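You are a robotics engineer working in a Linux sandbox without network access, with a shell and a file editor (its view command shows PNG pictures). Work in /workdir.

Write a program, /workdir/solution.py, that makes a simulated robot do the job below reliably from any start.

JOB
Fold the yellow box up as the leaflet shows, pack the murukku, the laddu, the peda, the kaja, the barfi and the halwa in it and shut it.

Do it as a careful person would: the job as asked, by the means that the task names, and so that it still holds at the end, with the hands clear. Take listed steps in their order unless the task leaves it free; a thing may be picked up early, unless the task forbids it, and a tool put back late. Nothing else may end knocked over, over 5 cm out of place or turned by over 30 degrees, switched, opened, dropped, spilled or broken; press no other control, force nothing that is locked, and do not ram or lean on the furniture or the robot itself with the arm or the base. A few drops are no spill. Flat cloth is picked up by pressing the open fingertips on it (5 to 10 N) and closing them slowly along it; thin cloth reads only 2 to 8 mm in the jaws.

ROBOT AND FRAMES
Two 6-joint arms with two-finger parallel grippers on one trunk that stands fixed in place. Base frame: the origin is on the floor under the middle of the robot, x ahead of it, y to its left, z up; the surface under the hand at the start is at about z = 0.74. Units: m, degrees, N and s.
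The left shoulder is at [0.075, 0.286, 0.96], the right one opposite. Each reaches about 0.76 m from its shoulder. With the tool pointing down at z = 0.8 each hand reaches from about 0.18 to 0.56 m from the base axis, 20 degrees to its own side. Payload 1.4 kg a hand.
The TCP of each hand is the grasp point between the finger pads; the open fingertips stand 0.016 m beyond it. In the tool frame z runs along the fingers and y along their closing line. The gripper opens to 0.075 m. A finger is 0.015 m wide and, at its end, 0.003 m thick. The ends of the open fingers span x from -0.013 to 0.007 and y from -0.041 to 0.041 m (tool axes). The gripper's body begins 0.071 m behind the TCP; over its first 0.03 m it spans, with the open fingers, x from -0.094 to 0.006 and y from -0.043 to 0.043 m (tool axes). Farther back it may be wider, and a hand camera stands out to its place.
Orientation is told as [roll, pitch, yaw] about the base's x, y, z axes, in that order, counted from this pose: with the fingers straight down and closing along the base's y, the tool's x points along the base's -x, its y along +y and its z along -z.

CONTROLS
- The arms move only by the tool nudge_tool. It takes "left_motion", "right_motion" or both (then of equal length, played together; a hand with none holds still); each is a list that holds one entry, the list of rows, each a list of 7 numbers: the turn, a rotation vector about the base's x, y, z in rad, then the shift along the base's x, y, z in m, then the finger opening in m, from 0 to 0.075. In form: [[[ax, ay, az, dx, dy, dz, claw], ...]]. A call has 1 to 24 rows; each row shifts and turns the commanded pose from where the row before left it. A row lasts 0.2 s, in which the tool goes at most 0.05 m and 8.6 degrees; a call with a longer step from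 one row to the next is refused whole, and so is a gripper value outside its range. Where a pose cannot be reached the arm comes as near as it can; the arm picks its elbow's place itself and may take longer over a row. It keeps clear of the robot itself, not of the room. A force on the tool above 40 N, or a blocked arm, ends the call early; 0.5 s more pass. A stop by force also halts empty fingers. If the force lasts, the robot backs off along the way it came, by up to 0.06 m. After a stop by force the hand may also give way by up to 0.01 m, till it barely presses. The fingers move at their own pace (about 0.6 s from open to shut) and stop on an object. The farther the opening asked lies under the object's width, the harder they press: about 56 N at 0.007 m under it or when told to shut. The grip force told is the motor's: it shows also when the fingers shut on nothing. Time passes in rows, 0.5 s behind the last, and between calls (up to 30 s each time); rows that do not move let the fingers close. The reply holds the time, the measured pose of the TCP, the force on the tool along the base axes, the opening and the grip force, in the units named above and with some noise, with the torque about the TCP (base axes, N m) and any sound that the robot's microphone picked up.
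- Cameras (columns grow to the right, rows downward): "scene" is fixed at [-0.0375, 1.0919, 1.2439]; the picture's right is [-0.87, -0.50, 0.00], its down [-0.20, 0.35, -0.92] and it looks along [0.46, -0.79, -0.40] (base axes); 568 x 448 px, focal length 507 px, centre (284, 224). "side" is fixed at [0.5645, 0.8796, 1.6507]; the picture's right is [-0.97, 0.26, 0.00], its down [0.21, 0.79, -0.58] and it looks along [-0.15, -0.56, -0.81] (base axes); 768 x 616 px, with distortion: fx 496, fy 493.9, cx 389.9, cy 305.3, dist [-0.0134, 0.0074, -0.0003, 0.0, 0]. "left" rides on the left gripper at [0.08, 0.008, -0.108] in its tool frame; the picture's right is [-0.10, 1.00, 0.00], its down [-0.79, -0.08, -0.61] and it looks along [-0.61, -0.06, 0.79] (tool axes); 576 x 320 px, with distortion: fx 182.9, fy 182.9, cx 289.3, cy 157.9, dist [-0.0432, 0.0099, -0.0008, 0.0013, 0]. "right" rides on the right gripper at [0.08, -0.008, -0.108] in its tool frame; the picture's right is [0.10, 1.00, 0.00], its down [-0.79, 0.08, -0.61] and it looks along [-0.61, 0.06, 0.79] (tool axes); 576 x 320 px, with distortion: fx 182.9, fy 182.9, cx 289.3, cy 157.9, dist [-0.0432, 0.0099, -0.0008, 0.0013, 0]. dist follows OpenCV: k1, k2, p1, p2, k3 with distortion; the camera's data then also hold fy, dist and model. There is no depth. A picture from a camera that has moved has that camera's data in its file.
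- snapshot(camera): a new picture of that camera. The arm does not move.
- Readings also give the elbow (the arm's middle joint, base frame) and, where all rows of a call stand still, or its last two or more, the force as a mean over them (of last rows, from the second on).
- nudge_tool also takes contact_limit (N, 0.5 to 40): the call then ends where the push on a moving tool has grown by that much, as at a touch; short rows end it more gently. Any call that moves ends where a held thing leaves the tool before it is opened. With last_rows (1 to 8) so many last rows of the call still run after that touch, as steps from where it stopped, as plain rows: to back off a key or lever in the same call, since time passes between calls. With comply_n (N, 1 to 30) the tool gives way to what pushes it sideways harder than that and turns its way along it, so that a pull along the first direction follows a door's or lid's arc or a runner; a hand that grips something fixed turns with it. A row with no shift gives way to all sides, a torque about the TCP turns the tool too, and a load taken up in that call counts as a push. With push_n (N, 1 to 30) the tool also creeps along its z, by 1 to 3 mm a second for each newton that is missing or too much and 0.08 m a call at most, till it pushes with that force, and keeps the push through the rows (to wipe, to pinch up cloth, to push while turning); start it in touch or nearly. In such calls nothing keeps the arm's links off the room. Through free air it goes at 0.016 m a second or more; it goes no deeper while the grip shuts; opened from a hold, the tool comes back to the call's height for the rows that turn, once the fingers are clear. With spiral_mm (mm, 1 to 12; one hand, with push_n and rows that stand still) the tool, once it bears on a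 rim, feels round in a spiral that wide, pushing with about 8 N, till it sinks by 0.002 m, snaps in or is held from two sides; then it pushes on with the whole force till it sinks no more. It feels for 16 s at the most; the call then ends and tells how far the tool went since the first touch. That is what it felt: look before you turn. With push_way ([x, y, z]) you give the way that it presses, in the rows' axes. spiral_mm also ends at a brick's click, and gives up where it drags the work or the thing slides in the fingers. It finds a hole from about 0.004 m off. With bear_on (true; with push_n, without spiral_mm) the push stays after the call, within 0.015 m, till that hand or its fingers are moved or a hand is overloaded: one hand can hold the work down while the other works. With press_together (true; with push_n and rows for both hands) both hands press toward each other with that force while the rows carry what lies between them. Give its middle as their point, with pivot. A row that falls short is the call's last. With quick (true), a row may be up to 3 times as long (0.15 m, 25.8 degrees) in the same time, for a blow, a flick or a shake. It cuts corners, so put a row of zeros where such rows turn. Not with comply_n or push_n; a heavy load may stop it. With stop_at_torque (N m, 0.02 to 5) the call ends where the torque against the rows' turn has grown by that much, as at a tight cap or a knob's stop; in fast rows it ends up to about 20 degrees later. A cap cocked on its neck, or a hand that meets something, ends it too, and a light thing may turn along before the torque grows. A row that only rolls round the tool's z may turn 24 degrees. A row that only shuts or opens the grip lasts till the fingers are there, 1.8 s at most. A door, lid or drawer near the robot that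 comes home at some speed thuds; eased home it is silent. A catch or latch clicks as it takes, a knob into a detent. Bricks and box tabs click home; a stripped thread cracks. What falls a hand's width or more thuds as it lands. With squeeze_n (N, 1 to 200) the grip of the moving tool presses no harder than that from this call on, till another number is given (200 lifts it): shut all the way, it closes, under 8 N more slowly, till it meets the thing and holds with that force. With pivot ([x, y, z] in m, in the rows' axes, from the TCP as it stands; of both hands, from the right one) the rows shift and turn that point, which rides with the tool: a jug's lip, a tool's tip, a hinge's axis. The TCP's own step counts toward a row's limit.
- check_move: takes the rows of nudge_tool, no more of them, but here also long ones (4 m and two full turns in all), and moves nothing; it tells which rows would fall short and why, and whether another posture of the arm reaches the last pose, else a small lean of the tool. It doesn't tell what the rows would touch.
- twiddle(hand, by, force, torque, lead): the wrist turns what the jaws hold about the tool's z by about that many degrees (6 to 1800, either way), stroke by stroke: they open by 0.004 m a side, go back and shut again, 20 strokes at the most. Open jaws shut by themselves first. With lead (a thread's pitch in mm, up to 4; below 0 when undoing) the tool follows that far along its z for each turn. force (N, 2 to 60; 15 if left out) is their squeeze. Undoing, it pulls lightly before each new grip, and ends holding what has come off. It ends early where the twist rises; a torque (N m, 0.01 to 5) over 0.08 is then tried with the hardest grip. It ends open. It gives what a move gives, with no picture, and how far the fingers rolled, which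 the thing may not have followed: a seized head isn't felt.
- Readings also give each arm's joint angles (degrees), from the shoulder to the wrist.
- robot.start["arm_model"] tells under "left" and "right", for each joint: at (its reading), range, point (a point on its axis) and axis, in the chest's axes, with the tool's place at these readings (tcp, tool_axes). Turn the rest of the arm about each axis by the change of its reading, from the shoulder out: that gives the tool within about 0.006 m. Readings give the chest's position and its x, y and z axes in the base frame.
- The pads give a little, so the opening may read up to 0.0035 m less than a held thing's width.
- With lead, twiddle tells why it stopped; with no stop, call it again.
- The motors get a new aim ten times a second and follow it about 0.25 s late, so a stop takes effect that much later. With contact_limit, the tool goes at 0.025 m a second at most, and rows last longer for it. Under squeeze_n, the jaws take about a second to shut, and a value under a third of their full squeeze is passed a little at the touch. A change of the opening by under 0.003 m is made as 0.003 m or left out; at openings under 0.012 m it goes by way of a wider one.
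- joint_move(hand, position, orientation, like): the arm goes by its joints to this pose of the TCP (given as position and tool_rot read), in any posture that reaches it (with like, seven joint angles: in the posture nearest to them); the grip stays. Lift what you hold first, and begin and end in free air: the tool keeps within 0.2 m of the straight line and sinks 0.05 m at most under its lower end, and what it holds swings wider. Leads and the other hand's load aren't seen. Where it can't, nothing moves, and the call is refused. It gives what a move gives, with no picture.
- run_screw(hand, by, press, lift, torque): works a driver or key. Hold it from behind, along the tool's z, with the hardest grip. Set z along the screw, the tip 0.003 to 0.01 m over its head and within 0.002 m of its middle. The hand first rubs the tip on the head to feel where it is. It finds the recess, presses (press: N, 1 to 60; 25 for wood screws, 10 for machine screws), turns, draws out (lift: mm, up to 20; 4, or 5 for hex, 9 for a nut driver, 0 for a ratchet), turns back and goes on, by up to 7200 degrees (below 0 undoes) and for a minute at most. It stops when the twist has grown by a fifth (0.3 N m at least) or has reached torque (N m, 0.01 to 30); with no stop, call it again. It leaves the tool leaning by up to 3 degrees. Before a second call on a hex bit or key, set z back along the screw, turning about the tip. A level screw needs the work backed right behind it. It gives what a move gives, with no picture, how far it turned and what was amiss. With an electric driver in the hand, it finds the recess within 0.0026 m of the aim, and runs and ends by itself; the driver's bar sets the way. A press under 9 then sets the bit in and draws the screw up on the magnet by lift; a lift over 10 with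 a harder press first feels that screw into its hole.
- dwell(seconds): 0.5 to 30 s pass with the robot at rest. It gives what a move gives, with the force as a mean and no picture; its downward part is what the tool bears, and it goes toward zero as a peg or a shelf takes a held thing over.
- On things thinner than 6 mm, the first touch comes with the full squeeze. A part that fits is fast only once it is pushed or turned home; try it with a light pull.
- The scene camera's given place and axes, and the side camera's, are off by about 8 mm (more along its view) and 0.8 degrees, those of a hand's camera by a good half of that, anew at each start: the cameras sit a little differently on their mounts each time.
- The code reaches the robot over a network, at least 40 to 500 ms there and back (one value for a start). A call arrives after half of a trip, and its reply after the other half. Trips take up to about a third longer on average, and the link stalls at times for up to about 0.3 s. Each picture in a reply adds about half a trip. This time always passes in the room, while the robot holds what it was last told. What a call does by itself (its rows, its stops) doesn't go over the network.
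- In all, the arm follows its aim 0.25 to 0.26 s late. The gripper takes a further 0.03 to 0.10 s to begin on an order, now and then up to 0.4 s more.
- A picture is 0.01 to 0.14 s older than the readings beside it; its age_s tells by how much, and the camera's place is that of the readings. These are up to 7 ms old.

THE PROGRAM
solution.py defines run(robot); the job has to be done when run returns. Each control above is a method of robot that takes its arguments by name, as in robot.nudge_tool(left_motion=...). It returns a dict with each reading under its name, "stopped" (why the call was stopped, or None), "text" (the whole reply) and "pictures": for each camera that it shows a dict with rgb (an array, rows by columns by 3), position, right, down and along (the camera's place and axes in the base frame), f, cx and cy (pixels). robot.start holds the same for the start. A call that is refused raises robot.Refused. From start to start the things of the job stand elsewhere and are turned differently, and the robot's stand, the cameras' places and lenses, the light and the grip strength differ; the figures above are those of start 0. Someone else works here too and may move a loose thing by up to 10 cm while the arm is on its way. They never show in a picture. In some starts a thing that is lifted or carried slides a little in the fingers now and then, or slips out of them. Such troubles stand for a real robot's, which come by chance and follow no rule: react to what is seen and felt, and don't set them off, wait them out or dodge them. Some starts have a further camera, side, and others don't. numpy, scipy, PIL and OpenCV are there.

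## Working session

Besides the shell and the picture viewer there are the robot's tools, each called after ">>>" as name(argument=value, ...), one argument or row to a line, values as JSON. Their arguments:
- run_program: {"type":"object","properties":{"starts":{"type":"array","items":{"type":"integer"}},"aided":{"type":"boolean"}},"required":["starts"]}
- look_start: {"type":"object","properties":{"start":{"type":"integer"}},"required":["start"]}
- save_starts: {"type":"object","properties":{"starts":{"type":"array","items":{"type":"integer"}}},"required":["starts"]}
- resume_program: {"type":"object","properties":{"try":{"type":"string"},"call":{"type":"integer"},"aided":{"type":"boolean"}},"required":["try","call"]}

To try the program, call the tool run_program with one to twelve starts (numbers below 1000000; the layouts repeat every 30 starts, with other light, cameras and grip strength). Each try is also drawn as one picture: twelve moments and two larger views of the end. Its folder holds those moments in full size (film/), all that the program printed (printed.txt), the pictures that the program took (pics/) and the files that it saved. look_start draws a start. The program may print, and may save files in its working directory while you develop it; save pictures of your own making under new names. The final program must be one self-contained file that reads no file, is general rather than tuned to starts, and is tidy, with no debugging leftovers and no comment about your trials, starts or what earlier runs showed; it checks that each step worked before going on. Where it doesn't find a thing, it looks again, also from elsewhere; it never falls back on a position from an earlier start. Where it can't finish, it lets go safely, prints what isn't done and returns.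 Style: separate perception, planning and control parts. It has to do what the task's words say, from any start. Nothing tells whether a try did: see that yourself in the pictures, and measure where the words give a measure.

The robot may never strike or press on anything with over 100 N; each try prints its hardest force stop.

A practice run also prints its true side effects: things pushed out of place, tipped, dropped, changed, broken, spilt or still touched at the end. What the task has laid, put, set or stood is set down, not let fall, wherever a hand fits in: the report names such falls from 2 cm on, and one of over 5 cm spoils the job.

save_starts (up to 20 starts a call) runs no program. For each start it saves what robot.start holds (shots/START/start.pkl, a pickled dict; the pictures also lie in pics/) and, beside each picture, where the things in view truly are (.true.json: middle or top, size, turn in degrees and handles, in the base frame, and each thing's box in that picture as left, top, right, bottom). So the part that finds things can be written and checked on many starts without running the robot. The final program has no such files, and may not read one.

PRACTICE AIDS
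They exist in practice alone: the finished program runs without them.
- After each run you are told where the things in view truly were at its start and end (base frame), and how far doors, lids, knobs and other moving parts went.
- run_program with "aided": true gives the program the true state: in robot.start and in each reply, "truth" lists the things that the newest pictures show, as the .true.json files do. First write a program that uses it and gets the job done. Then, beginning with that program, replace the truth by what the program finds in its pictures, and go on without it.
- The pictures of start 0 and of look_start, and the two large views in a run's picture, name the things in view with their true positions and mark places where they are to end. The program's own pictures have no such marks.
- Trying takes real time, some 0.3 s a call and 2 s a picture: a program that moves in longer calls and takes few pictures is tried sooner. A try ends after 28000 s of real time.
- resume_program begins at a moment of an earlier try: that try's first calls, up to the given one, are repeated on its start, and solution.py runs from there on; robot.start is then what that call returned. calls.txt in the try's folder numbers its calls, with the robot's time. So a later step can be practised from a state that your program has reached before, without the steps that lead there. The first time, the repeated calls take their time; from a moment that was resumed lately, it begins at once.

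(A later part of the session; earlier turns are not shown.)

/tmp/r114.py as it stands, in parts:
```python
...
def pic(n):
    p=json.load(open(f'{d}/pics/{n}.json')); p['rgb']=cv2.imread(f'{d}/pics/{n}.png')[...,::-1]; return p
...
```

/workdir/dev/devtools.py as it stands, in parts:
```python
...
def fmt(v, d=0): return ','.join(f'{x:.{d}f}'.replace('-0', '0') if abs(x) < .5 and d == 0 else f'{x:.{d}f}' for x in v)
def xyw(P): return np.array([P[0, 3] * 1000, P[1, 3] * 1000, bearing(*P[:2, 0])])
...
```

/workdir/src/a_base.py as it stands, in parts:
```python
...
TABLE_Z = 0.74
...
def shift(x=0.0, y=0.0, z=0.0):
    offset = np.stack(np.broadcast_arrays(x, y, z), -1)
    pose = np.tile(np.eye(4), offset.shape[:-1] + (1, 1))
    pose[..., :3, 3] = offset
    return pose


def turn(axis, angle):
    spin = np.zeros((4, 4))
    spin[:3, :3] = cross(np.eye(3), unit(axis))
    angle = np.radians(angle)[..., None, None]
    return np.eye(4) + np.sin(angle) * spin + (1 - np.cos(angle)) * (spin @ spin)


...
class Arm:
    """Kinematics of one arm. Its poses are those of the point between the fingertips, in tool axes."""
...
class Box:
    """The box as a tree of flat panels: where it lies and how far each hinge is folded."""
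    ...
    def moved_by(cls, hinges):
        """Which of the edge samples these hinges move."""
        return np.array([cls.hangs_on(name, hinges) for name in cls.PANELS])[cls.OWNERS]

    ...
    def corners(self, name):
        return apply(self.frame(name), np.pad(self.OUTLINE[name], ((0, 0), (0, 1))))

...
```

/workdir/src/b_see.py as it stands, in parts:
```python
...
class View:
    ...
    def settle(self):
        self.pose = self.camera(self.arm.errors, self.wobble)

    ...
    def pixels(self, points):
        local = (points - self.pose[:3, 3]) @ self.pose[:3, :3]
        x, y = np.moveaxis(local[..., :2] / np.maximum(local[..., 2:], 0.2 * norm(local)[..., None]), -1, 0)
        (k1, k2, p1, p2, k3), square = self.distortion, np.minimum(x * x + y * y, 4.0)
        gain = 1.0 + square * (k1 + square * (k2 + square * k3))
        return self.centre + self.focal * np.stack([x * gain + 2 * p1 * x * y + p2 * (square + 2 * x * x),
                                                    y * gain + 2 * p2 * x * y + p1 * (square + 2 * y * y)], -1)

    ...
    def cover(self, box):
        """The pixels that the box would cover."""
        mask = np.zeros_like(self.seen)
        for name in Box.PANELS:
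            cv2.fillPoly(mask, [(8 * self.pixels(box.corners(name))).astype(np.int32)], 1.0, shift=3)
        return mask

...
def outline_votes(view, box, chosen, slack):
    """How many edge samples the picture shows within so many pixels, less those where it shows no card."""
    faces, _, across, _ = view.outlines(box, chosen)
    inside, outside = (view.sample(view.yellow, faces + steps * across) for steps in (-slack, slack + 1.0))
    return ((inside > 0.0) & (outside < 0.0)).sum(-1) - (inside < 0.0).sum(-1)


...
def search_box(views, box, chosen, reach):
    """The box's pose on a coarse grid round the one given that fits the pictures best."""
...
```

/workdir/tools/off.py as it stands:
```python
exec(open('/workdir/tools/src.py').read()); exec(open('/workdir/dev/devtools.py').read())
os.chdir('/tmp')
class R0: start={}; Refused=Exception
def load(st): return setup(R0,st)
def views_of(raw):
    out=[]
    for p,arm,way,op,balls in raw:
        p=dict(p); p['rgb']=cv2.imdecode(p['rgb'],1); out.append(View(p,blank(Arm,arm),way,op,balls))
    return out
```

```bash
cd /workdir && cat src/e_job.py
```

```text
# ======================================================================== the job

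# Wishes for the left hand's view (the right one mirrors it): lean ahead, lean to the left, yaw and distance.
CALIBRATION = [(5, -10, -40, 0.3), (0, 0, -85, 0.24), (25, -25, -30, 0.26), (30, 0, 20, 0.3),
               (5, -25, 60, 0.25), (0, 0, 10, 0.34), (0, 15, -20, 0.22), (15, -5, -55, 0.21)]
OUTLOOKS = [(10, -12, -45, 0.28), (0, -5, -20, 0.33), (10, -25, -75, 0.3)]
# The poses that the box should have before it's worked on differ in how far ahead it lies.
NEAREST, NEAR, MIDDLE, FAR, FARTHEST = 0.34, 0.365, 0.42, 0.45, 0.468
LOWERED = {"back wall": 80.0, "lid": 52.0}


def spread(spans):
    """A doubt: all the ways in which some hinges may stand, each within its span of angles."""
    return dict(zip(spans, grid(*(np.arange(*span) for span in spans.values()))))


def about(box, names, span, step):
    return spread({name: (box.angles[name] - span, box.angles[name] + span + 1.0, step) for name in names})


def both(hinge, *span):
    return [spread({hand + hinge: span}) for hand in HANDS]


def front_doubt():
    """The front wall is latched, or it has sprung back from somewhere on its way."""
    stages = [(0, 0), (15, 0), (30, 2), (45, 4), (50, 15), (52, 32), (55, 50)]
    rows = [[Box.LATCHED[name] for name in FRONT]] + [(wall, *stage) for wall in range(5, 66, 4) for stage in stages]
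    return dict(zip(FRONT, np.transpose(rows)))


def lid_doubts():
    """The lid is down with its flap tucked in, or anywhere with its flap out. Each wing is inside the box or not."""
    totals = np.r_[182.0:166.0:-3.0, 176.0:18.0:-3.0]
    wall, wing = np.interp(totals, (19.0, 55.0, 95.0, 135.0), (5.0, 37.0, 65.0, 89.5)), np.where(totals > 135.0, 89.0, 56.0)
    flap = np.r_[[92.0] * 6, np.interp(totals[6:], (173.0, 176.0), (63.0, 45.0))]
    return ([{"back wall": wall, "lid": totals - wall, "tuck flap": flap, "left wing": wing, "right wing": wing}]
            + [{hand + " wing": (89.0, 56.0, 40.0, 20.0, 0.0)} for hand in HANDS])


class Job:
    """Takes the steps in their order, looks after each and repeats what did not work."""

    def __init__(self, rig):
        self.rig, self.planner = rig, Planner(rig.hands)
        self.box = self.tray = None
        self.doubts = []                    # how hinges may have changed since the last look
        self.loose, self.packed = {}, {}    # poses of sweets, in the base frame and in the box's
        self.lifted = set()                 # the sweets that have been in a hand
        self.bends = {}                     # how far hinges have been overbent
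        self.wary = True

    def steps(self):
        """For each step: its name, what does it, and the least angles that show it done."""
        steps = [("raise the " + name, functools.partial(self.raise_side, name), {name: 88.5}) for name in ("right side", "left side")]
        for name in ("right front ear", "left front ear", "right back ear", "left back ear"):
            steps.append(("fold the " + name, functools.partial(self.fold_ear, name), {name: 81.5}))
        return steps + [
            ("roll the front wall over", self.close_front, {"front wall": 84.0, "inner wall": 85.0}),
            ("raise the back wall", self.lift_lid, {"back wall": 28.0, "lid": 9.0}),
            ("fold the wings", self.crease_wings, {"left wing": 42.0, "right wing": 42.0}),
            ("fold the tuck flap", self.crease_tuck, {"tuck flap": 50.0}),
            ("pack the sweets", self.pack, None),
            ("lower the lid", self.lower_lid, LOWERED),
            ("tuck the flap in", self.tuck_in, {"lid": 76.0, "tuck flap": 85.0}),
            ("press the lid home", self.press_home, None)]

    def reached(self, goal, slack=0.0):
        return all(self.box.angles[name] > least - slack for name, least in goal.items())

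    def achieve(self, act, goal):
        if goal is None:
            return act()
        for failures, slack in enumerate((0.0, 0.0, 1.0, 3.0, 4.0, 5.0, 5.0)):
            if self.reached(goal, slack):
                return
            self.attempt(act, failures)
            self.look()
        if not self.reached(goal, 5.0):
            raise Failure("it did not work, though tried again and again")

    def attempt(self, act, failures):
        """Tells whether the act ran through. The more often it has failed, the more its plans are varied."""
        for hand in self.rig.hands:
            hand.variety = np.interp(failures, (0, 1, 5), (0.0, 0.1, 1.0))
        try:
            act()
            return True
        except Failure as failure:
            print("Trying again:", failure)
            self.rig.retreat()
            return False

    # ---- looking

    def take_views(self, targets, wish):
        for hand in self.rig.hands:
            hand.grip = 0.0
        self.rig.bring(self.planner.views(self.box, targets, wish), self.planner.blocks(self.box))
        return self.rig.views()

    def survey(self):
        """Find the blank, the tray and the leaflet, and calibrate the arms."""
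        views, self.box = self.rig.views(self.rig.robot.start), Box(shift(0.4, 0.1, TABLE_Z))
        for yaw in (10.0, -15.0, 30.0):
            for hand in self.rig.hands:
                hand.grip = 0.0
            self.rig.bring({hand: shift(0.32, 0.08 + 0.16 * hand.side, 0.96) @ leaning(5.0, 0.0, yaw) for hand in self.rig.hands}, [])
            views += self.rig.views()
            self.box = find_blank(views, self.box)[0]
            self.planner.furnish(leaflet=find_leaflet(views, self.box))
            views = []
            for wish in CALIBRATION:
                with contextlib.suppress(Failure):
                    views += self.take_views(apply(self.box.pose, [(0.0, 0.08, 0.0), (0.0, -0.1, 0.0)]), wish)
            (self.box, share), self.tray = find_blank(views, self.box), find_tray(views)
            note('survey', len(views), round(share, 2), np.round(find_leaflet(views, self.box), 2).tolist())  # DEV
            if len(views) >= 10 and share > 0.85 and self.tray is not None:
                return self.planner.furnish(self.tray, find_leaflet(views, self.box))
            views = []
        raise Failure("the blank and the tray were not found")

    def look(self):
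        """Find the box anew, with the hinges that are in doubt. If it fits poorly, doubt more of them and look from elsewhere."""
        points = self.box.edges(Box.moved_by([name for doubt in self.doubts for name in doubt] or ["floor"]))[0]
        target = (self.box.pose[:3, 3] + points.mean(0)) / 2
        best, top, tray = None, 0.55, None
        for wish in OUTLOOKS:
            with contextlib.suppress(Failure):
                views = self.take_views([target, target], wish)
                found, share = find_box(views, self.box, self.doubts)
                self.judge(views, found)  # DEV
                if share > top:
                    best, top, tray = found, share, find_tray(views)
            if top > 0.75:
                break
            settled = {"left side", "right side"}.union(self.box.held(), *self.doubts)
            self.doubts = self.doubts + [about(self.box, [name], 40, 4) for name, angle in self.box.angles.items() if abs(angle) > 8.0 and name not in settled]
        if best is None:
            raise Failure("the box was not found")
        self.box, self.doubts = best, []
        if tray is not None and norm((tray - self.tray)[:3, 3]) > 0.03:
            self.tray = tray
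            self.planner.furnish(tray)

    def look_for_sweets(self):
        """Find every sweet that isn't known to be in the box, and check on those that are."""
        box, tray, views = self.box.pose[:3, 3], self.tray[:3, 3], []
        for targets, wish in (([box, tray - 0.05 * X], (0, 0, 0, 0.27)), ([box, tray + 0.06 * X], (10, 0, -20, 0.3)),
                              ([box, (box + tray) / 2], (0, -10, -60, 0.3)), ([(box + tray) / 2, tray], (10, 0, 20, 0.33))):
            with contextlib.suppress(Failure):
                views += self.take_views(targets, wish)
            found = gather_sweets(views, self.box, self.tray, self.sweets(), self.lifted)
            self.judge_sweets(found)  # DEV
            sure = {name for name, (doubt, _) in found.items() if doubt < 2.3}
            if len(sure | set(self.packed)) == len(SWEETS) and len(views) > 2:
                break
        self.loose = {}
        for name in sure | set(found) - set(self.packed):
            self.packed.pop(name, None)
            if self.box.holds(found[name][1]):
                self.packed[name] = inverse(self.box.pose) @ found[name][1]
            else:
                self.loose[name] = found[name][1]

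    def sweets(self):
        return self.loose | {name: self.box.pose @ pose for name, pose in self.packed.items()}

    def check_box(self, views):
        """Make sure that the box has not been moved, unless it has just been looked for because of that."""
        self.wary = not (self.wary and box_has_moved(views, self.box))
        self.judge_glance(views)  # DEV
        if not self.wary:
            raise Failure("the box is not where it was")

    # ---- getting ready

    def approach(self, goals, grips=(0.0, 0.0)):
        for hand, grip in zip(goals, grips):
            hand.grip = grip
        self.rig.bring({hand: hand.parked() for hand in self.rig.hands} | goals, self.planner.blocks(self.box))
        self.check_box([self.rig.view(hand) for hand in goals])

    def hover(self, plan, height=0.06):
        self.approach({hand: shift(z=height) @ path[0] for hand, path in plan.items()})

    def move_box(self, target):
        plan = self.planner.move(self.box, target)
        if self.box.braced():
            self.hover(plan, 0.04)
            self.doubts = both(" side", 76, 104, 3)
            carry(self.rig, self.box, target, plan)
        else:
            self.hover(plan)
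            slide(self.rig, self.box, target, plan)
        self.box = self.box.at(target)

    def choose_place(self, poses, planning, *details):
        """The first of these poses that the box can be brought to and for which the step can be planned, and that plan."""
        def plan_at(pose):
            plan = planning(self.box.at(pose), *details)
            if pose is not self.box.pose:
                self.planner.move(self.box, pose)
            return plan

        return first_plan(poses, plan_at)

    def station(self, x, planning, *details, reluctance=1.8):
        """Have the box lie about this far ahead, at a pose for which the step can be planned, and give that plan."""
        tried = []
        for moves in range(1, 7):
            poses = [pose for pose in self.planner.places(self.box, x, reluctance * moves)
                     if pose is self.box.pose or not any(np.allclose(pose, other, atol=0.006) for other in tried)]
            pose, plan = self.choose_place(poses, planning, *details)
            if pose is self.box.pose:
                return plan
            self.move_box(pose)
            self.look()
            tried += [pose] * np.allclose(pose[:2, 3], self.box.pose[:2, 3], atol=0.012)
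        raise Failure("the box does not come to lie where the hands have room")

    def overbend(self, name, first, rest):
        """How far to bend a hinge for it to come to this rest, going by where it came to rest the last time."""
        short = rest - self.box.angles[name]
        self.bends[name] = min(self.bends.get(name, first) + (short < 25.0) * np.clip(short / 0.6, 0.0, 10.0), first + 16.0)
        return self.bends[name]

    # ---- the steps

    def raise_side(self, name):
        far_left = name == "right side" and self.planner.tray_edge[1].max() > 0.04
        plan = self.station(NEAR - 0.018 * far_left, self.planner.raise_side, name)
        self.hover(plan, 0.06 + 0.04 * (self.box.angles[name] > 30.0))
        ears = [name.replace("side", end) for end in ("front ear", "back ear")]
        bend = self.overbend(name, 156.0, 92.0)
        box, self.box = self.box, self.box.folded({name: 92.0})
        self.doubts = [spread({name: (0, 110, 3)})] + [spread({ear: (-52, 20, 4)}) for ear in ears]
        raise_side(self.rig, box, name, bend, plan)

    def fold_ear(self, name):
        last = self.overbend(name, 162.0, 85.0)
        plan = self.station(MIDDLE if "front" in name else NEAR, self.planner.fold_ear, name, last)
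        self.hover(plan)
        box, self.box = self.box, self.box.folded({name: sprung(last)})
        self.doubts = [spread({Box.PARENT[name]: (66, 112, 3)}), spread({name: (-50, 130, 3)})]
        fold_ear(self.rig, box, name, last, plan)

    def mend_ears(self, end):
        for name in (f"{hand} {end} ear" for hand in HANDS):
            self.achieve(functools.partial(self.fold_ear, name), {name: 79.0})

    def close_front(self):
        self.mend_ears("front")
        if self.box.angles["front wall"] < 12.0:
            plan = self.station(FARTHEST, self.planner.tip_over, reluctance=1.0)
            self.approach({hand: path[0] @ shift(z=-0.06) for hand, path in plan.items()}, [0.034])
            self.box = self.box.folded({"front wall": 21.0})
            self.doubts = [spread({"front wall": (0, 50, 2)}), *both(" side", 70, 104, 3), *both(" front ear", 45, 112, 3)]
            tip_over(self.rig, plan)
            self.look()
        if not self.reached({"front wall": 12.0, "left front ear": 74.0, "right front ear": 74.0}):
            raise Failure("the front wall still lies flat, or an ear has come undone")
        if not self.reached({"left side": 89.0, "right side": 89.0}):
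            self.move_box(self.choose_place(self.planner.places(self.box, FAR, -20.0), self.planner.roll_front)[0])
            self.look()
        plan = self.station(FAR, self.planner.roll_front)
        self.hover(plan)
        self.doubts, self.rig.clicks = [front_doubt(), *both(" back ear", 60, 110, 3)], 0
        try:
            roll_front(self.rig, self.box, plan)
        finally:
            if self.rig.clicks > 1:
                self.box, self.doubts = self.box.folded(Box.LATCHED), self.doubts[1:]

    def lift_lid(self):
        self.mend_ears("back")
        target, plan = first_plan(self.planner.places(self.box, NEAR, 0.0), functools.partial(self.planner.lift_lid, self.box))
        _, helper = plan
        self.approach({helper: plan[helper][0] @ shift(z=-0.06)}, [0.04])
        box, self.box = self.box.at(target), self.box.at(target).folded({"back wall": 40.0, "lid": 17.0})
        self.doubts = [spread({"back wall": (0, 70, 3), "lid": (0, 60, 5)}), *both(" back ear", 60, 110, 3)]
        lift_lid(self.rig, box, plan, self.planner.blocks(box.at(tilted(target, 17.0))))

    def crease_wings(self):
        plan = self.station(NEAREST, self.planner.crease_wings)
        self.approach({hand: path[0] for hand, path in plan.items()}, [BITE[0], BITE[0]])
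        self.box = self.box.folded({"left wing": 56.0, "right wing": 56.0})
        self.doubts = [about(self.box, ("back wall", "lid"), 9, 3)] + both(" wing", 0, 100, 5)
        bite(self.rig, plan)

    def crease_tuck(self):
        plan = self.station(NEAREST, self.planner.crease_tuck, reluctance=3.0)
        self.approach({hand: path[0] for hand, path in plan.items()}, [BITE[0], 0.04])
        self.box = self.box.folded({"tuck flap": 65.0})
        self.doubts = [about(self.box, ("back wall", "lid"), 9, 3), spread({"tuck flap": (0, 110, 5)})]
        crease_tuck(self.rig, plan)

    def pack(self):
        self.look_for_sweets()
        failures = 0
        for _ in range(6 * len(SWEETS)):
            if len(self.packed) < len(SWEETS) and failures < 7:
                failures = 0 if self.attempt(self.pack_next, failures) else failures + 1
                if failures or not self.loose:
                    self.look()
                    self.look_for_sweets()
        if len(self.packed) < len(SWEETS):
            raise Failure("not in the box: " + ", ".join(name for name in SWEETS if name not in self.packed))

    def pack_next(self):
        rig, name = self.rig, next(name for name in SWEETS if name not in self.packed)
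        if name not in self.loose:
            raise Failure(f"the {name} was not found")
        (hand, path), = self.station(NEAREST, self.planner.pack, self.loose, self.packed, reluctance=4.0).items()
        hand.grip = min(SWEETS[name][0] + 0.026, WIDE)
        rig.bring({rig.other(hand): rig.other(hand).parked(), hand: path[0]}, self.planner.blocks(self.box))
        found = find_sweets(rig.view(hand), self.box, self.tray, self.sweets())
        self.judge_sweets({n: found[n] for n in found if n == name})  # DEV
        if name not in found or norm((found[name][1] - self.loose[name])[:3, 3]) > 0.035:
            raise Failure(f"the {name} is not where it was")
        move = correction(name, self.loose[name], found[name][1])
        if move is None:
            self.loose[name] = found[name][1]
            return
        take = move @ path[:3]
        pick(rig, hand, take)
        if not hand.holding():
            raise Failure(f"the fingers have missed the {name}")
        self.lifted.add(name)
        try:
            card = [block.grown(0.018) for block in panel_blocks(self.box)] + [Block(self.box.pose, [-0.1, -0.11, 0.0], [0.1, 0.11, 0.06])]
            rig.bring({hand: path[3]}, self.planner.blocks() + card, GENTLE)
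            self.check_box([rig.view(hand)])
        except Failure:
            if hand.holding():
                rig.bring({hand: take[0]}, self.planner.blocks(self.box), GENTLE)
                put(rig, hand, take)
            raise
        if not hand.holding():
            raise Failure(f"the {name} is not in the fingers")
        put(rig, hand, path[3:])
        self.packed[name] = inverse(self.box.pose) @ path[5] @ inverse(path[2]) @ self.loose.pop(name)

    def lower_lid(self):
        plan = self.station(NEAREST, self.planner.lower_lid, reluctance=3.0)
        self.hover(plan, 0.04)
        box, self.box = self.box, self.box.folded({"back wall": 89.0, "lid": 68.0, "left wing": 89.0, "right wing": 89.0})
        self.doubts = lid_doubts()
        lower_lid(self.rig, box, plan)

    def tuck_in(self):
        self.achieve(self.lower_lid, LOWERED)
        plan = self.station(NEAREST, self.planner.tuck_in, reluctance=4.0)
        (worker, path), (helper, stops) = plan.items()
        self.approach({worker: path[0], helper: shift(z=0.06) @ stops[0]}, [0.036, 0.0])
        self.box = self.box.folded({"lid": 90.0, "tuck flap": 90.0})
        self.doubts = lid_doubts()
        tuck_in(self.rig, self.box, plan)

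    def press_lid(self):
        plan = self.station(NEAREST, self.planner.press_lid, reluctance=20.0)
        self.hover(plan)
        press_lid(self.rig, plan)

    def press_home(self):
        for failures in range(4):
            pressed = self.attempt(self.press_lid, failures)
            self.doubts = lid_doubts()
            self.look()
            if pressed and self.reached({"lid": 87.0, "tuck flap": 80.0, "left wing": 80.0, "right wing": 80.0}):
                return
        raise Failure("the lid does not stay shut")


def run(robot):
    job = Job(Rig(robot))
    steps = [("find the things", job.survey, None)] + job.steps()
    for number, (_, act, goal) in enumerate(steps):
        try:
            job.achieve(act, goal)
        except (Failure, robot.Refused) as failure:
            print(f"Not done: {', '.join(task for task, _, _ in steps[number:])} ({failure}).")
            job.rig.retreat()
            break
    else:
        print("The box is folded, packed and shut.")
    with contextlib.suppress(Failure):
        job.rig.bring({hand: hand.parked() for hand in job.rig.hands}, job.planner.blocks(job.box))
```

```bash
cd /workdir && cat src/a_base.py
```

```text
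"""Fold the yellow snack box, pack the six sweets into it and shut it."""
import collections
import contextlib
import copy
import functools
import itertools
import re

import cv2
import numpy as np
from scipy.ndimage import map_coordinates
from scipy.optimize import linear_sum_assignment
from scipy.spatial.distance import cdist
from scipy.spatial.transform import Rotation

# ======================================================================== geometry and models
# Poses are 4 x 4 matrices, lengths are in m and angles in degrees. Leading axes hold batches.

X, Y, Z = np.eye(3)
HANDS = ("left", "right")
TABLE_Z = 0.74
WIDE = 0.075        # largest finger opening
TIP = 0.016         # from the TCP to the fingertips


def norm(v):
    return np.linalg.norm(v, axis=-1)


def unit(v):
    return np.asarray(v, float) / np.maximum(norm(v), 1e-12)[..., None]


def cross(a, b):
    a, b = np.asarray(a), np.asarray(b)
    return a[..., [1, 2, 0]] * b[..., [2, 0, 1]] - a[..., [2, 0, 1]] * b[..., [1, 2, 0]]


def wrap(angle, period=360.0):
    return (angle + period / 2) % period - period / 2


def bearing(x, y):
    return np.degrees(np.arctan2(y, x))


def shift(x=0.0, y=0.0, z=0.0):
    offset = np.stack(np.broadcast_arrays(x, y, z), -1)
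    pose = np.tile(np.eye(4), offset.shape[:-1] + (1, 1))
    pose[..., :3, 3] = offset
    return pose


def turn(axis, angle):
    spin = np.zeros((4, 4))
    spin[:3, :3] = cross(np.eye(3), unit(axis))
    angle = np.radians(angle)[..., None, None]
    return np.eye(4) + np.sin(angle) * spin + (1 - np.cos(angle)) * (spin @ spin)


def turn_by(vector):
    return turn(vector, norm(vector))


def turn_between(first, second):
    """Rotation vector (degrees, base axes) that takes the first pose's axes to the second's."""
    return Rotation.from_matrix(second[:3, :3] @ first[:3, :3].T).as_rotvec(degrees=True)


def inverse(pose):
    return np.linalg.inv(pose)


def apply(pose, points):
    """One point, or rows of points, carried by a pose."""
    points = np.asarray(points, float)
    offset = pose[..., :3, 3] if points.ndim == 1 else pose[..., None, :3, 3]
    return points @ np.swapaxes(pose[..., :3, :3], -1, -2) + offset


def placed(axes, points):
    """Poses with these axes at these points."""
    poses = axes + 0.0 * np.asarray(points)[..., :1, None]
    poses[..., :3, 3] = points
    return poses


def grid(*values):
    return [np.array(column, float) for column in zip(*itertools.product(*values))]


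def between(first, second, step=0.03, angle=6.0):
    """Even steps from the first pose (left out) to the second."""
    way, spin = second[:3, 3] - first[:3, 3], turn_between(first, second)
    count = int(np.ceil(max(1.0, norm(way) / step, norm(spin) / angle)))
    parts = np.arange(1, count + 1) / count
    poses = turn(spin, parts * norm(spin)) @ first
    poses[:, :3, 3] = first[:3, 3] + parts[:, None] * way
    return poses


DOWN = turn(Y, 180.0)   # the tool with its fingers straight down


class Arm:
    """Kinematics of one arm. Its poses are those of the point between the fingertips, in tool axes."""

    JOINTS = [0, 1, 3, 4, 5, 6]
    NEUTRAL = np.array([0.0, 0.0, 90.0, 0.0, 90.0, 0.0])       # upper arm upright, the rest straight ahead
    SAG = np.array([0.0, 0.05, 0.0, 0.56, 0.6, 0.0])           # degrees that a link bends per N m
    PLAY = np.array([0.17, 0.07, 0.0, 0.03, 0.09, 0.07])       # degrees that a link trails its motor
    STIFFNESS = np.array([80.0, 85.0, 85.0, 14.0, 12.0, 10.0])  # N m per rad
    WEIGHTS = np.array([0.0, 12.7, 8.8, 4.4, 3.4, 5.4])        # N
    # Errors: joint zeros (6), shift and tilt of the base (3 + 2), shift and turn of the camera (3 + 3).
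    ERROR_MEAN = np.r_[np.zeros(10), -0.5, np.zeros(6)]
    ERROR_SPREAD = np.r_[0.3, 0.5, 0.5, 3.0, 0.6, 2.5, 0.010, 0.005, 0.005, 0.4, 0.4, [0.005] * 3, [0.35] * 3]
    # Drag: friction at no load (6, degrees), friction per load (6), share of the weight that no motor bears (1).
    DRAG_MEAN = np.r_[0.25, 0.5, 0.5, 0.6, 0.75, 0.8, [0.18] * 6, 0.05]
    DRAG_SPREAD = np.r_[[0.2] * 6, [0.06] * 6, 0.06]

    def __init__(self, description, chest):
        self.limits = np.array(description["range"], float)[self.JOINTS]
        self.zero = np.array(description["at"], float)[self.JOINTS]
        self.points = apply(chest, np.array(description["point"], float)[self.JOINTS])
        self.axes = unit(np.array(description["axis"], float)[self.JOINTS] @ chest[:3, :3].T)
        tool = shift(*description["tcp"])
        tool[:3, :3] = Rotation.from_matrix(np.array(description["tool_axes"], float).T).as_matrix()
        self.tool = chest @ tool @ shift(z=TIP)
        self.tool, self.axes, self.points = self.chain(self.NEUTRAL)[:3]
        self.zero = self.NEUTRAL
        self.errors, self.drag = self.ERROR_MEAN, self.DRAG_MEAN
        self.eye = np.eye(4)                                       # the camera's pose in the tool
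        self.cast = None                                           # the camera's colour cast

    def chain(self, q):
        """The tool's pose, the joints' axes and points on them, and each link's motion from neutral."""
        link, links = np.eye(4), []
        for joint, (axis, point) in enumerate(zip(self.axes, self.points)):
            motion = turn(axis, q[..., joint] - self.zero[joint])
            motion[..., :3, 3] = point - motion[..., :3, :3] @ point
            link = link @ motion
            links.append(link)
        links = np.stack(links, -3)
        axes = (links[..., :3, :3] @ self.axes[..., None])[..., 0]
        points = (links[..., :3, :3] @ self.points[..., None])[..., 0] + links[..., :3, 3]
        return link @ self.tool, axes, points, links

    def unchain(self, pose):
        """Joint angles for a pose, elbow up. Beyond the arm's reach the elbow's angle passes its limit."""
        base, shoulder, elbow, bend = self.points[:4]
        wrist = np.array([self.points[4, 0], *self.points[5, 1:]])
        motion = pose @ inverse(self.tool)
        reach = apply(motion, wrist) - base
        swing = bearing(reach[..., 0], reach[..., 1])
        hand = turn(Z, -swing) @ motion
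        pitch = bearing(hand[..., 0, 0], -hand[..., 2, 0])
        yaw = np.degrees(np.arcsin(np.clip(hand[..., 1, 0], -1.0, 1.0)))
        roll = bearing(hand[..., 1, 1], -hand[..., 1, 2])
        first, upper, fore, last = (v[0] - 1j * v[2] for v in (shoulder - base, elbow - shoulder, bend - elbow, wrist - bend))
        span = norm(reach[..., :2]) - 1j * reach[..., 2] - first - last * np.exp(1j * np.radians(pitch))
        cosine = (abs(span) ** 2 - abs(upper) ** 2 - abs(fore) ** 2) / (2 * abs(upper) * abs(fore))
        knee = np.arccos(np.clip(cosine, -1.0, 1.0)) - np.angle(fore / upper)
        lift = np.degrees(np.angle(span / (upper + fore * np.exp(1j * knee))))
        knee = np.degrees(knee)
        angles = np.stack([swing, lift, knee, wrap(pitch - lift - knee), yaw, roll], -1)
        return self.NEUTRAL + angles * np.sign(self.axes.sum(1))

    def angles(self, pose):
        """Like unchain, without what the small skews of the axes leave over."""
        q = self.unchain(pose)
        return q + wrap(q - self.unchain(self.chain(q)[0]))

    def load(self, q):
        """The torque of the arm's own weight on each joint."""
        pose, axes, points = self.chain(q)[:3]
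        centres = np.concatenate([(points[..., :3, :] + points[..., 1:4, :]) / 2, points[..., 4:, :],
                                  apply(pose, [[-0.044, 0.0, -0.101]])], -2)
        beyond = np.triu(np.ones((6, 6))) * self.WEIGHTS
        return (axes * cross(beyond @ centres - beyond.sum(1)[:, None] * points, -Z)).sum(-1)

    def torques(self, q, force):
        pose, axes, points = self.chain(q)[:3]
        return (cross(axes, pose[..., None, :3, 3] - points) * np.asarray(force)[..., None, :]).sum(-1)

    def give(self, q, force):
        """How far the command has to lie beyond q for the fingertips to push with this force."""
        torques = self.torques(q, force)
        return np.degrees(torques / self.STIFFNESS) + self.SAG * torques

    def drag_terms(self, q, way, force):
        """How far each joint trails its command, per unit of each of the figures in DRAG_MEAN."""
        load, degrees = self.load(q), np.degrees(1.0 / self.STIFFNESS)
        return np.c_[np.diag(way), np.diag(way * np.abs(load - self.torques(q, force)) * degrees), -load * degrees]

    def mount(self, errors):
        return shift(*(self.points[0] + errors[6:9])) @ turn_by([*errors[9:11], 0.0]) @ shift(*-self.points[0])

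    def pose(self, q, way=0.0, errors=None):
        """The true pose when the motors read q, having last turned that way."""
        errors = self.errors if errors is None else errors
        return self.mount(errors) @ self.chain(q + errors[:6] + self.SAG * self.load(q) - self.PLAY * way)[0]

    def camera(self, q, way=0.0, errors=None):
        """The true pose of the hand's camera."""
        errors = self.errors if errors is None else errors
        return self.pose(q, way, errors) @ placed(turn_by(errors[14:]) @ self.eye, self.eye[:3, 3] + errors[11:14])

    def solve(self, pose):
        """What the motors read when the tool truly has this pose."""
        q = self.angles(inverse(self.mount(self.errors)) @ pose) - self.errors[:6]
        return q - self.SAG * self.load(q)

    def room(self, q):
        """Degrees left to the nearest joint limit."""
        return np.minimum(q - self.limits[:, 0], self.limits[:, 1] - q).min(-1)


CARD = 0.003        # thickness of the card


def side_of(name):
    return 1 if name.startswith("left") else -1


def mirrored(half):
    return half + [(r, -t) for r, t in half[::-1]]


def pattern():
    """The blank in mm. For each panel: its parent, its hinge's place, the way it points, and its outline.

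    The box's x runs from the front wall to the lid. A panel's own x runs out from its hinge, its y along
    the hinge and its z out of its inner face.
    """
    panels = {
        "floor": (None, 0.0, 0.0, 0, mirrored([(-85.0, -95.0), (85.0, -95.0)])),
        "front wall": ("floor", -86.6, 0.0, 180, mirrored([(0.0, -96.0), (50.9, -96.0)])),
        "wall top": ("front wall", -137.5, 0.0, 180, mirrored([(0.0, -94.2), (6.8, -94.2)])),
        "inner wall": ("wall top", -144.3, 0.0, 180, mirrored(
            [(0.0, -94.2), (50.0, -91.5), (50.0, -72.0), (52.9, -71.0), (52.9, -37.0), (50.0, -36.0)])),
        "back wall": ("floor", 86.8, 0.0, 0, mirrored([(0.0, -96.0), (50.7, -96.0)])),
        "lid": ("back wall", 137.5, 0.0, 0, mirrored([(0.0, -92.2), (164.5, -92.2)])),
        "tuck flap": ("lid", 302.0, 0.0, 0, mirrored([(0.0, -87.7), (43.0, -75.7)])),
    }
    ear = [(0.0, 3.0), (60.0, 3.0), (60.0, 39.5), (40.5, 49.8), (0.0, 49.8)]
    wing = [(0.0, 7.2), (1.8, 7.2), (16.3, 14.0), (32.3, 32.5), (43.1, 55.5), (43.1, 141.5), (0.0, 158.2)]
    for name, side in (("left", 1), ("right", -1)):
        panels[name + " side"] = ("floor", 0.0, side * 96.5, side * 90, mirrored([(0.0, -85.0), (51.5, -85.0)]))
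        panels[name + " front ear"] = (name + " side", -83.0, side * 96.5, 180, [(r, -side * t) for r, t in ear])
        panels[name + " back ear"] = (name + " side", 83.0, side * 96.5, 0, [(r, side * t) for r, t in ear])
        panels[name + " wing"] = ("lid", 137.5, side * 92.2, side * 90, [(r, -side * t) for r, t in wing])
    return panels


def edge_samples(step=7.0):
    """Points along the flaps' outlines: the panel's number, the place and the way out of the panel."""
    samples = []
    for number, (*_, outline) in list(enumerate(pattern().values()))[1:]:
        outline = np.array(outline)
        for start, end in zip(outline, np.roll(outline, -1, 0)):
            out, count = unit((end - start)[::-1] * [1, -1]), int(norm(end - start) / step)
            out *= np.sign(out @ (start - outline.mean(0)))
            samples += [(number, *(start + (end - start) * (k + 0.5) / count) / 1000, *out) for k in range(count)]
    return np.array(samples)


class Box:
    """The box as a tree of flat panels: where it lies and how far each hinge is folded."""

    PANELS = list(pattern())
    PARENT = {name: panel[0] for name, panel in pattern().items()}
    FLAT = {name: shift(u / 1000, v / 1000, CARD / 2) @ turn(Z, way) for name, (_, u, v, way, _) in pattern().items()}
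    OUTLINE = {name: np.array(panel[4]) / 1000 for name, panel in pattern().items()}
    SAMPLES = edge_samples()
    OWNERS = SAMPLES[:, 0].astype(int)
    RIMS = np.array([name.endswith(("side", "ear")) for name in PANELS])[OWNERS]    # cut edges that come to face upward
    LATCHED = {"front wall": 90.0, "wall top": 82.0, "inner wall": 98.0, "left front ear": 90.0, "right front ear": 90.0}

    def __init__(self, pose, angles=None):
        self.pose = pose
        self.angles = dict.fromkeys(self.PANELS, 0.0) | (angles or {})

    def folded(self, angles):
        return Box(self.pose, self.angles | angles)

    def at(self, pose):
        return Box(pose, self.angles)

    def braced(self):
        """Whether the ears stiffen the sides enough for the box to be carried between two hands."""
        return min(self.angles[name] for name in self.PANELS if name.endswith("ear")) > 50.0

    @classmethod
    def hangs_on(cls, name, hinges):
        return name is not None and (name in hinges or cls.hangs_on(cls.PARENT[name], hinges))

    @classmethod
    def moved_by(cls, hinges):
        """Which of the edge samples these hinges move."""
        return np.array([cls.hangs_on(name, hinges) for name in cls.PANELS])[cls.OWNERS]

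    def frame(self, name, angle=None):
        """A panel's pose, if need be at other angles of its own hinge."""
        parent = self.PARENT[name]
        if parent is None:
            return self.pose @ self.FLAT[name]
        angle = self.angles[name] if angle is None else angle
        return self.frame(parent) @ (inverse(self.FLAT[parent]) @ self.FLAT[name]) @ turn(-Y, angle)

    def frames(self):
        return np.stack(np.broadcast_arrays(*map(self.frame, self.PANELS)), -3)

    def edges(self, chosen=slice(None)):
        """The edge samples' places, their ways out of their panels, and the panels' normals."""
        frames, (_, r, t, out_r, out_t) = self.frames()[..., self.OWNERS[chosen], :3, :], self.SAMPLES[chosen].T[..., None]
        return frames[..., 3] + r * frames[..., 0] + t * frames[..., 1], out_r * frames[..., 0] + out_t * frames[..., 1], frames[..., 2]

    def held(self):
        """The angles of those hinges that other panels keep in place."""
        held = self.LATCHED if self.angles["front wall"] > 84.0 and self.angles["inner wall"] > 85.0 else {}
        if self.angles["back wall"] + self.angles["lid"] > 138.0:
            held = held | {"back wall": 89.5} | {hand + " wing": 89.0 for hand in HANDS if self.angles[hand + " wing"] > 80.0}
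        return held | ({"tuck flap": 92.0} if self.angles["lid"] > 76.0 and self.angles["tuck flap"] > 85.0 else {})

    def hides(self, points, eye):
        """Whether a panel lies between the eye and each of these points."""
        hidden = np.zeros(len(points), bool)
        for into, outline in zip(inverse(self.frames()), self.OUTLINE.values()):
            near, far = apply(into, eye), apply(into, points)
            crossings = (near + (far - near) * (abs(near[2]) / (abs(near[2]) + np.abs(far[:, 2:]))))[:, :2]
            hidden |= (np.sign(near[2]) * far[:, 2] < -0.0005) & ((crossings > outline.min(0)) & (crossings < outline.max(0))).all(1)
        return hidden

    def corners(self, name):
        return apply(self.frame(name), np.pad(self.OUTLINE[name], ((0, 0), (0, 1))))

    def holds(self, pose):
        """Whether a sweet at this pose lies on the floor, inside the walls."""
        return (np.abs(inverse(self.pose) @ pose)[:2, 3] < (0.076, 0.086)).all()


# Length, width and height of the sweets, in the order of packing.
SWEETS = {"murukku": (0.050, 0.050, 0.017), "laddu": (0.037, 0.037, 0.034), "peda": (0.042, 0.042, 0.018),
          "kaja": (0.038, 0.029, 0.019), "barfi": (0.040, 0.040, 0.018), "halwa": (0.044, 0.030, 0.020)}
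ROUND = ("murukku", "laddu", "peda")
TRAY = np.array([0.28, 0.20, 0.014])
TRAY_Z = TABLE_Z + 0.004    # the tray's floor
```

```bash
cd /workdir && ls runs | tail -30; ls runs/093_start114 runs/093_start114/pics; cat dev/devtools.py | head -150
```

```text
087_start78
087_start80
087_start84
088_start84
089_start84
091_start100
091_start101
091_start90
091_start91
091_start92
091_start93
091_start94
091_start95
091_start96
091_start97
091_start98
091_start99
092_start98
093_start102
093_start103
093_start104
093_start105
093_start108
093_start109
093_start110
093_start111
093_start112
093_start113
093_start114
093_start98
runs/093_start114:
calls.txt
film
film.png
log.txt
pics
printed.txt
raw.pkl
solution.py

runs/093_start114/pics:
000_left.json
000_left.png
000_right.json
000_right.png
000_scene.json
000_scene.png
000_side.json
000_side.png
004_left.json
004_left.png
005_right.json
005_right.png
import pickle, sys, time, os, traceback
np.set_printoptions(precision=1, suppress=True, linewidth=220, legacy='1.25')
KEY = {n: ''.join(w[0] for w in n.split()) for n in Box.PANELS}
def fmt(v, d=0): return ','.join(f'{x:.{d}f}'.replace('-0', '0') if abs(x) < .5 and d == 0 else f'{x:.{d}f}' for x in v)
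def xyw(P): return np.array([P[0, 3] * 1000, P[1, 3] * 1000, bearing(*P[:2, 0])])
class Spy:
    """wraps the robot: remembers truth, logs"""
    def __init__(s, robot):
        s.r = robot; s.start = robot.start; s.Refused = robot.Refused; s.T = {}; s.now = {}; s.n = 0; s.note(robot.start); s.out = open('log.txt', 'w'); s.last = robot.start; s.shown = {}; s.t0 = time.time()
    def note(s, r, keep=False):
        if 'truth' in r: s.now = (s.now if keep else {}) | {t['name'].replace('yellow box ', '').replace('lid wing', 'wing').replace('lid flap', 'tuck flap'): t for t in r['truth']}; s.T.update(s.now)
    def say(s, *a): print(*a, file=s.out, flush=True)
    def __getattr__(s, name):
        def call(**kw):
            r = getattr(s.r, name)(**kw); s.n += 1; s.note(r, name == 'snapshot')
            if 't' in r: s.last = r
            if name != 'snapshot': pickle.dump((s.n, name, kw, {k: v for k, v in r.items() if k not in ('pictures', 'truth')}), open('raw.pkl', 'ab'))
            return r
        return call
    def pose(s):
        b = s.now.get('yellow box')
        if b: return shift(*b['centre'][:2], TABLE_Z) @ turn(Z, b['yaw'] + 90.0)
        f, k = s.now.get('left side'), s.now.get('right side')
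        if f and k: f, k = np.array(f['pivot']), np.array(k['pivot']); return shift(*(f + k)[:2] / 2, TABLE_Z) @ turn(Z, bearing(*(f - k)[:2]) - 90)
    def angles(s):
        b = s.now.get('yellow box'); items = {}
        if b: items['box'] = f"{b['centre'][0]*1000:.0f},{b['centre'][1]*1000:.0f},{b['yaw']+90:.0f}" + (f" t{b['tilt']}" if b['tilt'] else '')
        for n, t in sorted(s.now.items()):
            if 'now' in t: items[n] = f"{KEY.get(n, n)}={round(t['now'])}"
        out = [v for k, v in items.items() if s.shown.get(k, v[:v.find('=')] + '=0') != v]; s.shown.update(items)
        return '| ' + ' '.join(out)
class DevRig(Rig):
    tag = ''; job = None; verbose = False
    def play(s, rest=1, squeeze=FIRM):
        moving = [h for h in s.hands if h.rows]; tag = s.tag or sys._getframe(1).f_code.co_name; s.tag = ''
        try: Rig.play(s, rest, squeeze)
        except Failure as e: s.robot.say(f'#{s.robot.n} STOP {tag}', str(e)[:200], s.robot.angles()); raise
        I = inverse(s.job.frame); txt = ''
        for h in moving:
            a, b = I @ h.goal(), I @ h.pose()
            txt += f" {h.name[0]} {fmt(a[:3,3]*1000)} e {fmt((b-a)[:3,3]*1000)} F {fmt(I[:3,:3]@h.force)}" + (f" g{h.opening*1000:.0f}" if h.opening > .001 else '') + s.lag(h) * s.verbose
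        s.robot.say(f"#{s.robot.n} {tag}{txt}", s.robot.angles())
    def lag(s, h):
        m = h.arm.chain(h.q)[0] @ shift(z=-TIP)
        return f" [{h.name[0]} lag {fmt(h.command - h.q, 1)} {norm((h.sent - m)[:3, 3]) * 1000:.0f}mm {norm(turn_between(m, h.sent)):.1f}deg]"
    def recover(s, rows, stopped, short):
        if stopped and 'blocked' in stopped: s.robot.say('LAG', *[s.lag(h) for h in rows])
        Rig.recover(s, rows, stopped, short)
    def view(s, hand, reply=None):
        reply = reply or s.robot.snapshot(camera=hand.name); v = Rig.view(s, hand, reply); p = dict(reply['pictures'][hand.name]); p['rgb'] = cv2.imencode('.png', p['rgb'])[1]
        v.raw = (p, copy.copy(hand.arm), hand.way, hand.opening, s.other(hand).postures().true); return v
class DevJob(Job):
    gauge = frame = np.eye(4); trust = False
    def dump(s, kind, views, *more):
        pickle.dump(([v.raw for v in views], s.rig.robot.now, s.truth(), s.gauge, *more), open(f'{kind}{s.rig.robot.n:04d}.pkl', 'wb'))
    def truth(s):
        P = s.rig.robot.pose(); now = s.rig.robot.now
        return (None if P is None else s.gauge @ P), {n: now[n]['now'] for n in Box.PANELS if n in now and 'now' in now[n]}
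    def take_views(s, targets, wish):
        s.seen = Job.take_views(s, targets, wish); return s.seen
    def survey(s):
        Job.survey(s); spy = s.rig.robot; s.frame = s.box.pose
        if 'yellow box' in spy.T:
            spy.now = dict(spy.T); s.gauge = s.box.pose @ inverse(spy.pose()); t = spy.T.get('pink tray')
            spy.say('LOOK box', fmt(xyw(s.box.pose)), 'gauge', fmt(xyw(s.box.pose) - xyw(spy.pose()), 1), 'tray', fmt(xyw(s.tray)), t and fmt((s.tray[:2, 3] - apply(s.gauge, t['centre'])[:2]) * 1000))
        s.save()
    def judge(s, views, found):
        spy = s.rig.robot; P, A = s.truth(); s.dump('look', views, (s.box.pose, s.box.angles), s.doubts); wide, due, shown = find_box.log
        txt = f"#{spy.n} LOOK {'wide ' * wide}{shown.sum():.0f}/{due.sum():.0f}"
        if found:
            e = np.zeros(3) if P is None else xyw(inverse(P) @ found.pose); doubted = [n for d in s.doubts for n in d]
            txt += f" {fmt(xyw(found.pose))} e {fmt(e)} " + ' '.join(f"{KEY[n]}={a:.0f}" + (f"({a - A[n]:+.0f})" if n in A else '') for n, a in found.angles.items() if n in doubted or abs(a - A.get(n, a)) > 4 and n not in FRONT[1:])
            if not s.trust and (norm(e[:2]) > 6 or abs(e[2]) > 3 or any(abs(found.angles[n] - A[n]) > (14 if n in FRONT[1:] or 'wing' in n or 'tuck' in n else 8) for n in A)):
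                txt += ' WRONG'; found = Box(found.pose if P is None else P, found.angles | A)
            s.frame = found.pose
        elif not s.trust and P is not None: txt += ' NONE'; found = Box(P, s.box.angles | A); s.frame = P
        spy.say(txt); return found
    def judge_glance(s, views):
        P, A = s.truth(); s.dump('glance', views, (s.box.pose, s.box.angles))
        s.rig.robot.say(f"#{s.rig.robot.n} {'glance' if s.wary else 'ALARM'}", fmt(box_has_moved.log), '' if P is None else 'true ' + fmt(xyw(inverse(P) @ s.box.pose)))
    def judge_sweets(s, found):
        T = s.rig.robot.now; txt = ''
        if len(found) != 1: s.dump('sweets', s.seen, s.tray, s.sweets())
        for n, (d, p) in found.items():
            txt += f" {n[:3]} {d:.1f}"
            if n in T: txt += f" e {fmt((p[:2, 3] - apply(s.gauge, T[n]['centre'])[:2]) * 1000)}" + ('' if n in ROUND else f",{wrap(bearing(*p[:2, 0]) - T[n]['yaw'], 90 if n == 'barfi' else 180):.0f}")
        s.rig.robot.say(f"#{s.rig.robot.n} SWEETS" + txt)
    def look(s):
        Job.look(s); s.save()
    def attempt(s, act, failures):
        def wrapped():
            try: act()
            except Failure as e: s.rig.robot.say(f'#{s.rig.robot.n} FAIL', str(e)[:120]); raise
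        return Job.attempt(s, wrapped, failures)
    def save(s):
        hands = [{k: v for k, v in h.__dict__.items() if k != 'arm'} | {'arm': h.arm.__dict__} for h in s.rig.hands]
        job = {k: v for k, v in s.__dict__.items() if k not in ('rig', 'planner', 'box', 'seen')}
        pickle.dump((s.rig.robot.n, hands, job, (s.box.pose, s.box.angles), [b.__dict__ for b in s.planner.fixed], s.rig.robot.T), open(f'state{s.rig.robot.n}.pkl', 'wb'))
import copyreg
Arm.cast = np.zeros(2)
copyreg.pickle(Arm, lambda a: (dict, (a.__dict__,)))
Arm.__copy__ = lambda a: dict(a.__dict__)
def blank(cls, d): o = cls.__new__(cls); o.__dict__.update(d); return o
def setup(robot, state=None, cls=DevJob):
    global note
    spy = Spy(robot); note = lambda *a: a[0] != 'look' and spy.say('PLAN', *a)
    if not state: rig = DevRig(spy); job = cls(rig)
    else:
        spy.n, hands, fields, box, fixed, T = pickle.load(open('/workdir/runs/' + state, 'rb')); spy.T = T | spy.T
        rig = blank(DevRig, {'robot': spy, 'clicks': 0, 'balked': False, 'hands': [blank(Hand, h | {'variety': 0.0, 'arm': blank(Arm, h['arm'])}) for h in hands]})
        job = cls(rig); job.__dict__.update(fields); job.box = Box(*box); job.planner.furnish(job.tray); job.planner.fixed = [blank(Block, b) for b in fixed]
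    rig.job = job; return job, rig
def whole(robot, state=None, trust=False, first=0, upto=99, cls=DevJob, most=1500):
    job, rig = setup(robot, state, cls); job.trust = trust; spy = rig.robot
    for task, act, goal in ([('find', job.survey, None)] * (not state) + job.steps()[first:upto]):
        try: job.achieve(act, goal); spy.say(f"#{spy.n} DONE {task} t={spy.last['t']:.0f} real={time.time() - spy.t0:.0f} cpu={time.process_time():.0f}")
        except Failure as e: spy.say('GAVE UP', task, e); print('GAVE UP', task, e); rig.retreat(); break
        except Exception: spy.say('CRASH', traceback.format_exc()[-700:]); print('CRASH', task); return job
        if spy.n > most: break
    with contextlib.suppress(Failure): rig.bring({h: h.parked() for h in rig.hands}, job.planner.blocks(job.box))
    return job
def which(robot, *states):
    def off(st): return sum(norm(h['q'] - np.delete(robot.start[h['name'] + '_joint angles'], 2)) for h in pickle.load(open('/workdir/runs/' + st, 'rb'))[1])
    return min(states, key=off)
```

```bash
cd /workdir && cat >> /tmp/r114.py <<'E'
chosen=Box.moved_by(("floor",)) & (np.arange(len(Box.OWNERS))%6==0)
for h in rig.hands: h.arm.errors=Arm.ERROR_MEAN
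for v in views: v.wobble=np.zeros(6); v.settle()
for P in (shift(.305,.247,TABLE_Z)@turn(Z,10), search_box(views,Box(shift(0.4,0.1,TABLE_Z)),Box.moved_by(("floor",)),0.2).pose):
    print(fmt(xyw(P)),[outline_votes(v,Box(P),chosen,12.) for v in views],[outline_votes(v,Box(P),chosen,5.) for v in views], [np.vdot(v.yellow,v.cover(Box(P))) for v in views])
ims=[]
for v,n in zip(views,('000_left','000_right','004_left','005_right')):
    im=pic(n)['rgb'][...,::-1].copy()
    for P,c in ((shift(.305,.247,TABLE_Z)@turn(Z,10),(255,0,0)),(P,(0,0,255))):
        for nm in Box.PANELS: cv2.polylines(im,[v.pixels(Box(P).corners(nm)).astype(np.int32)],True,c,1)
    ims.append(np.hstack([im,np.dstack([((v.yellow+1)*127).astype(np.uint8)]*3)]))
cv2.imwrite('/workdir/view/a.png',np.vstack(ims))
E
python3 /tmp/r114.py
```

```text
133,215,10 0.45454545454545453 (0.464, 0.44000000000000006) [array([0., 0.]), array([ 0., -0.])]
305,247,10 [22, -17, 16, -18] [4, -24, 12, -33] [24936.0, 15390.0, 22411.0, 13461.0]
179,261,12 [3, 10, 4, 13] [-2, 8, -1, 5] [18402.0, 18168.0, 16642.0, 17410.0]
```

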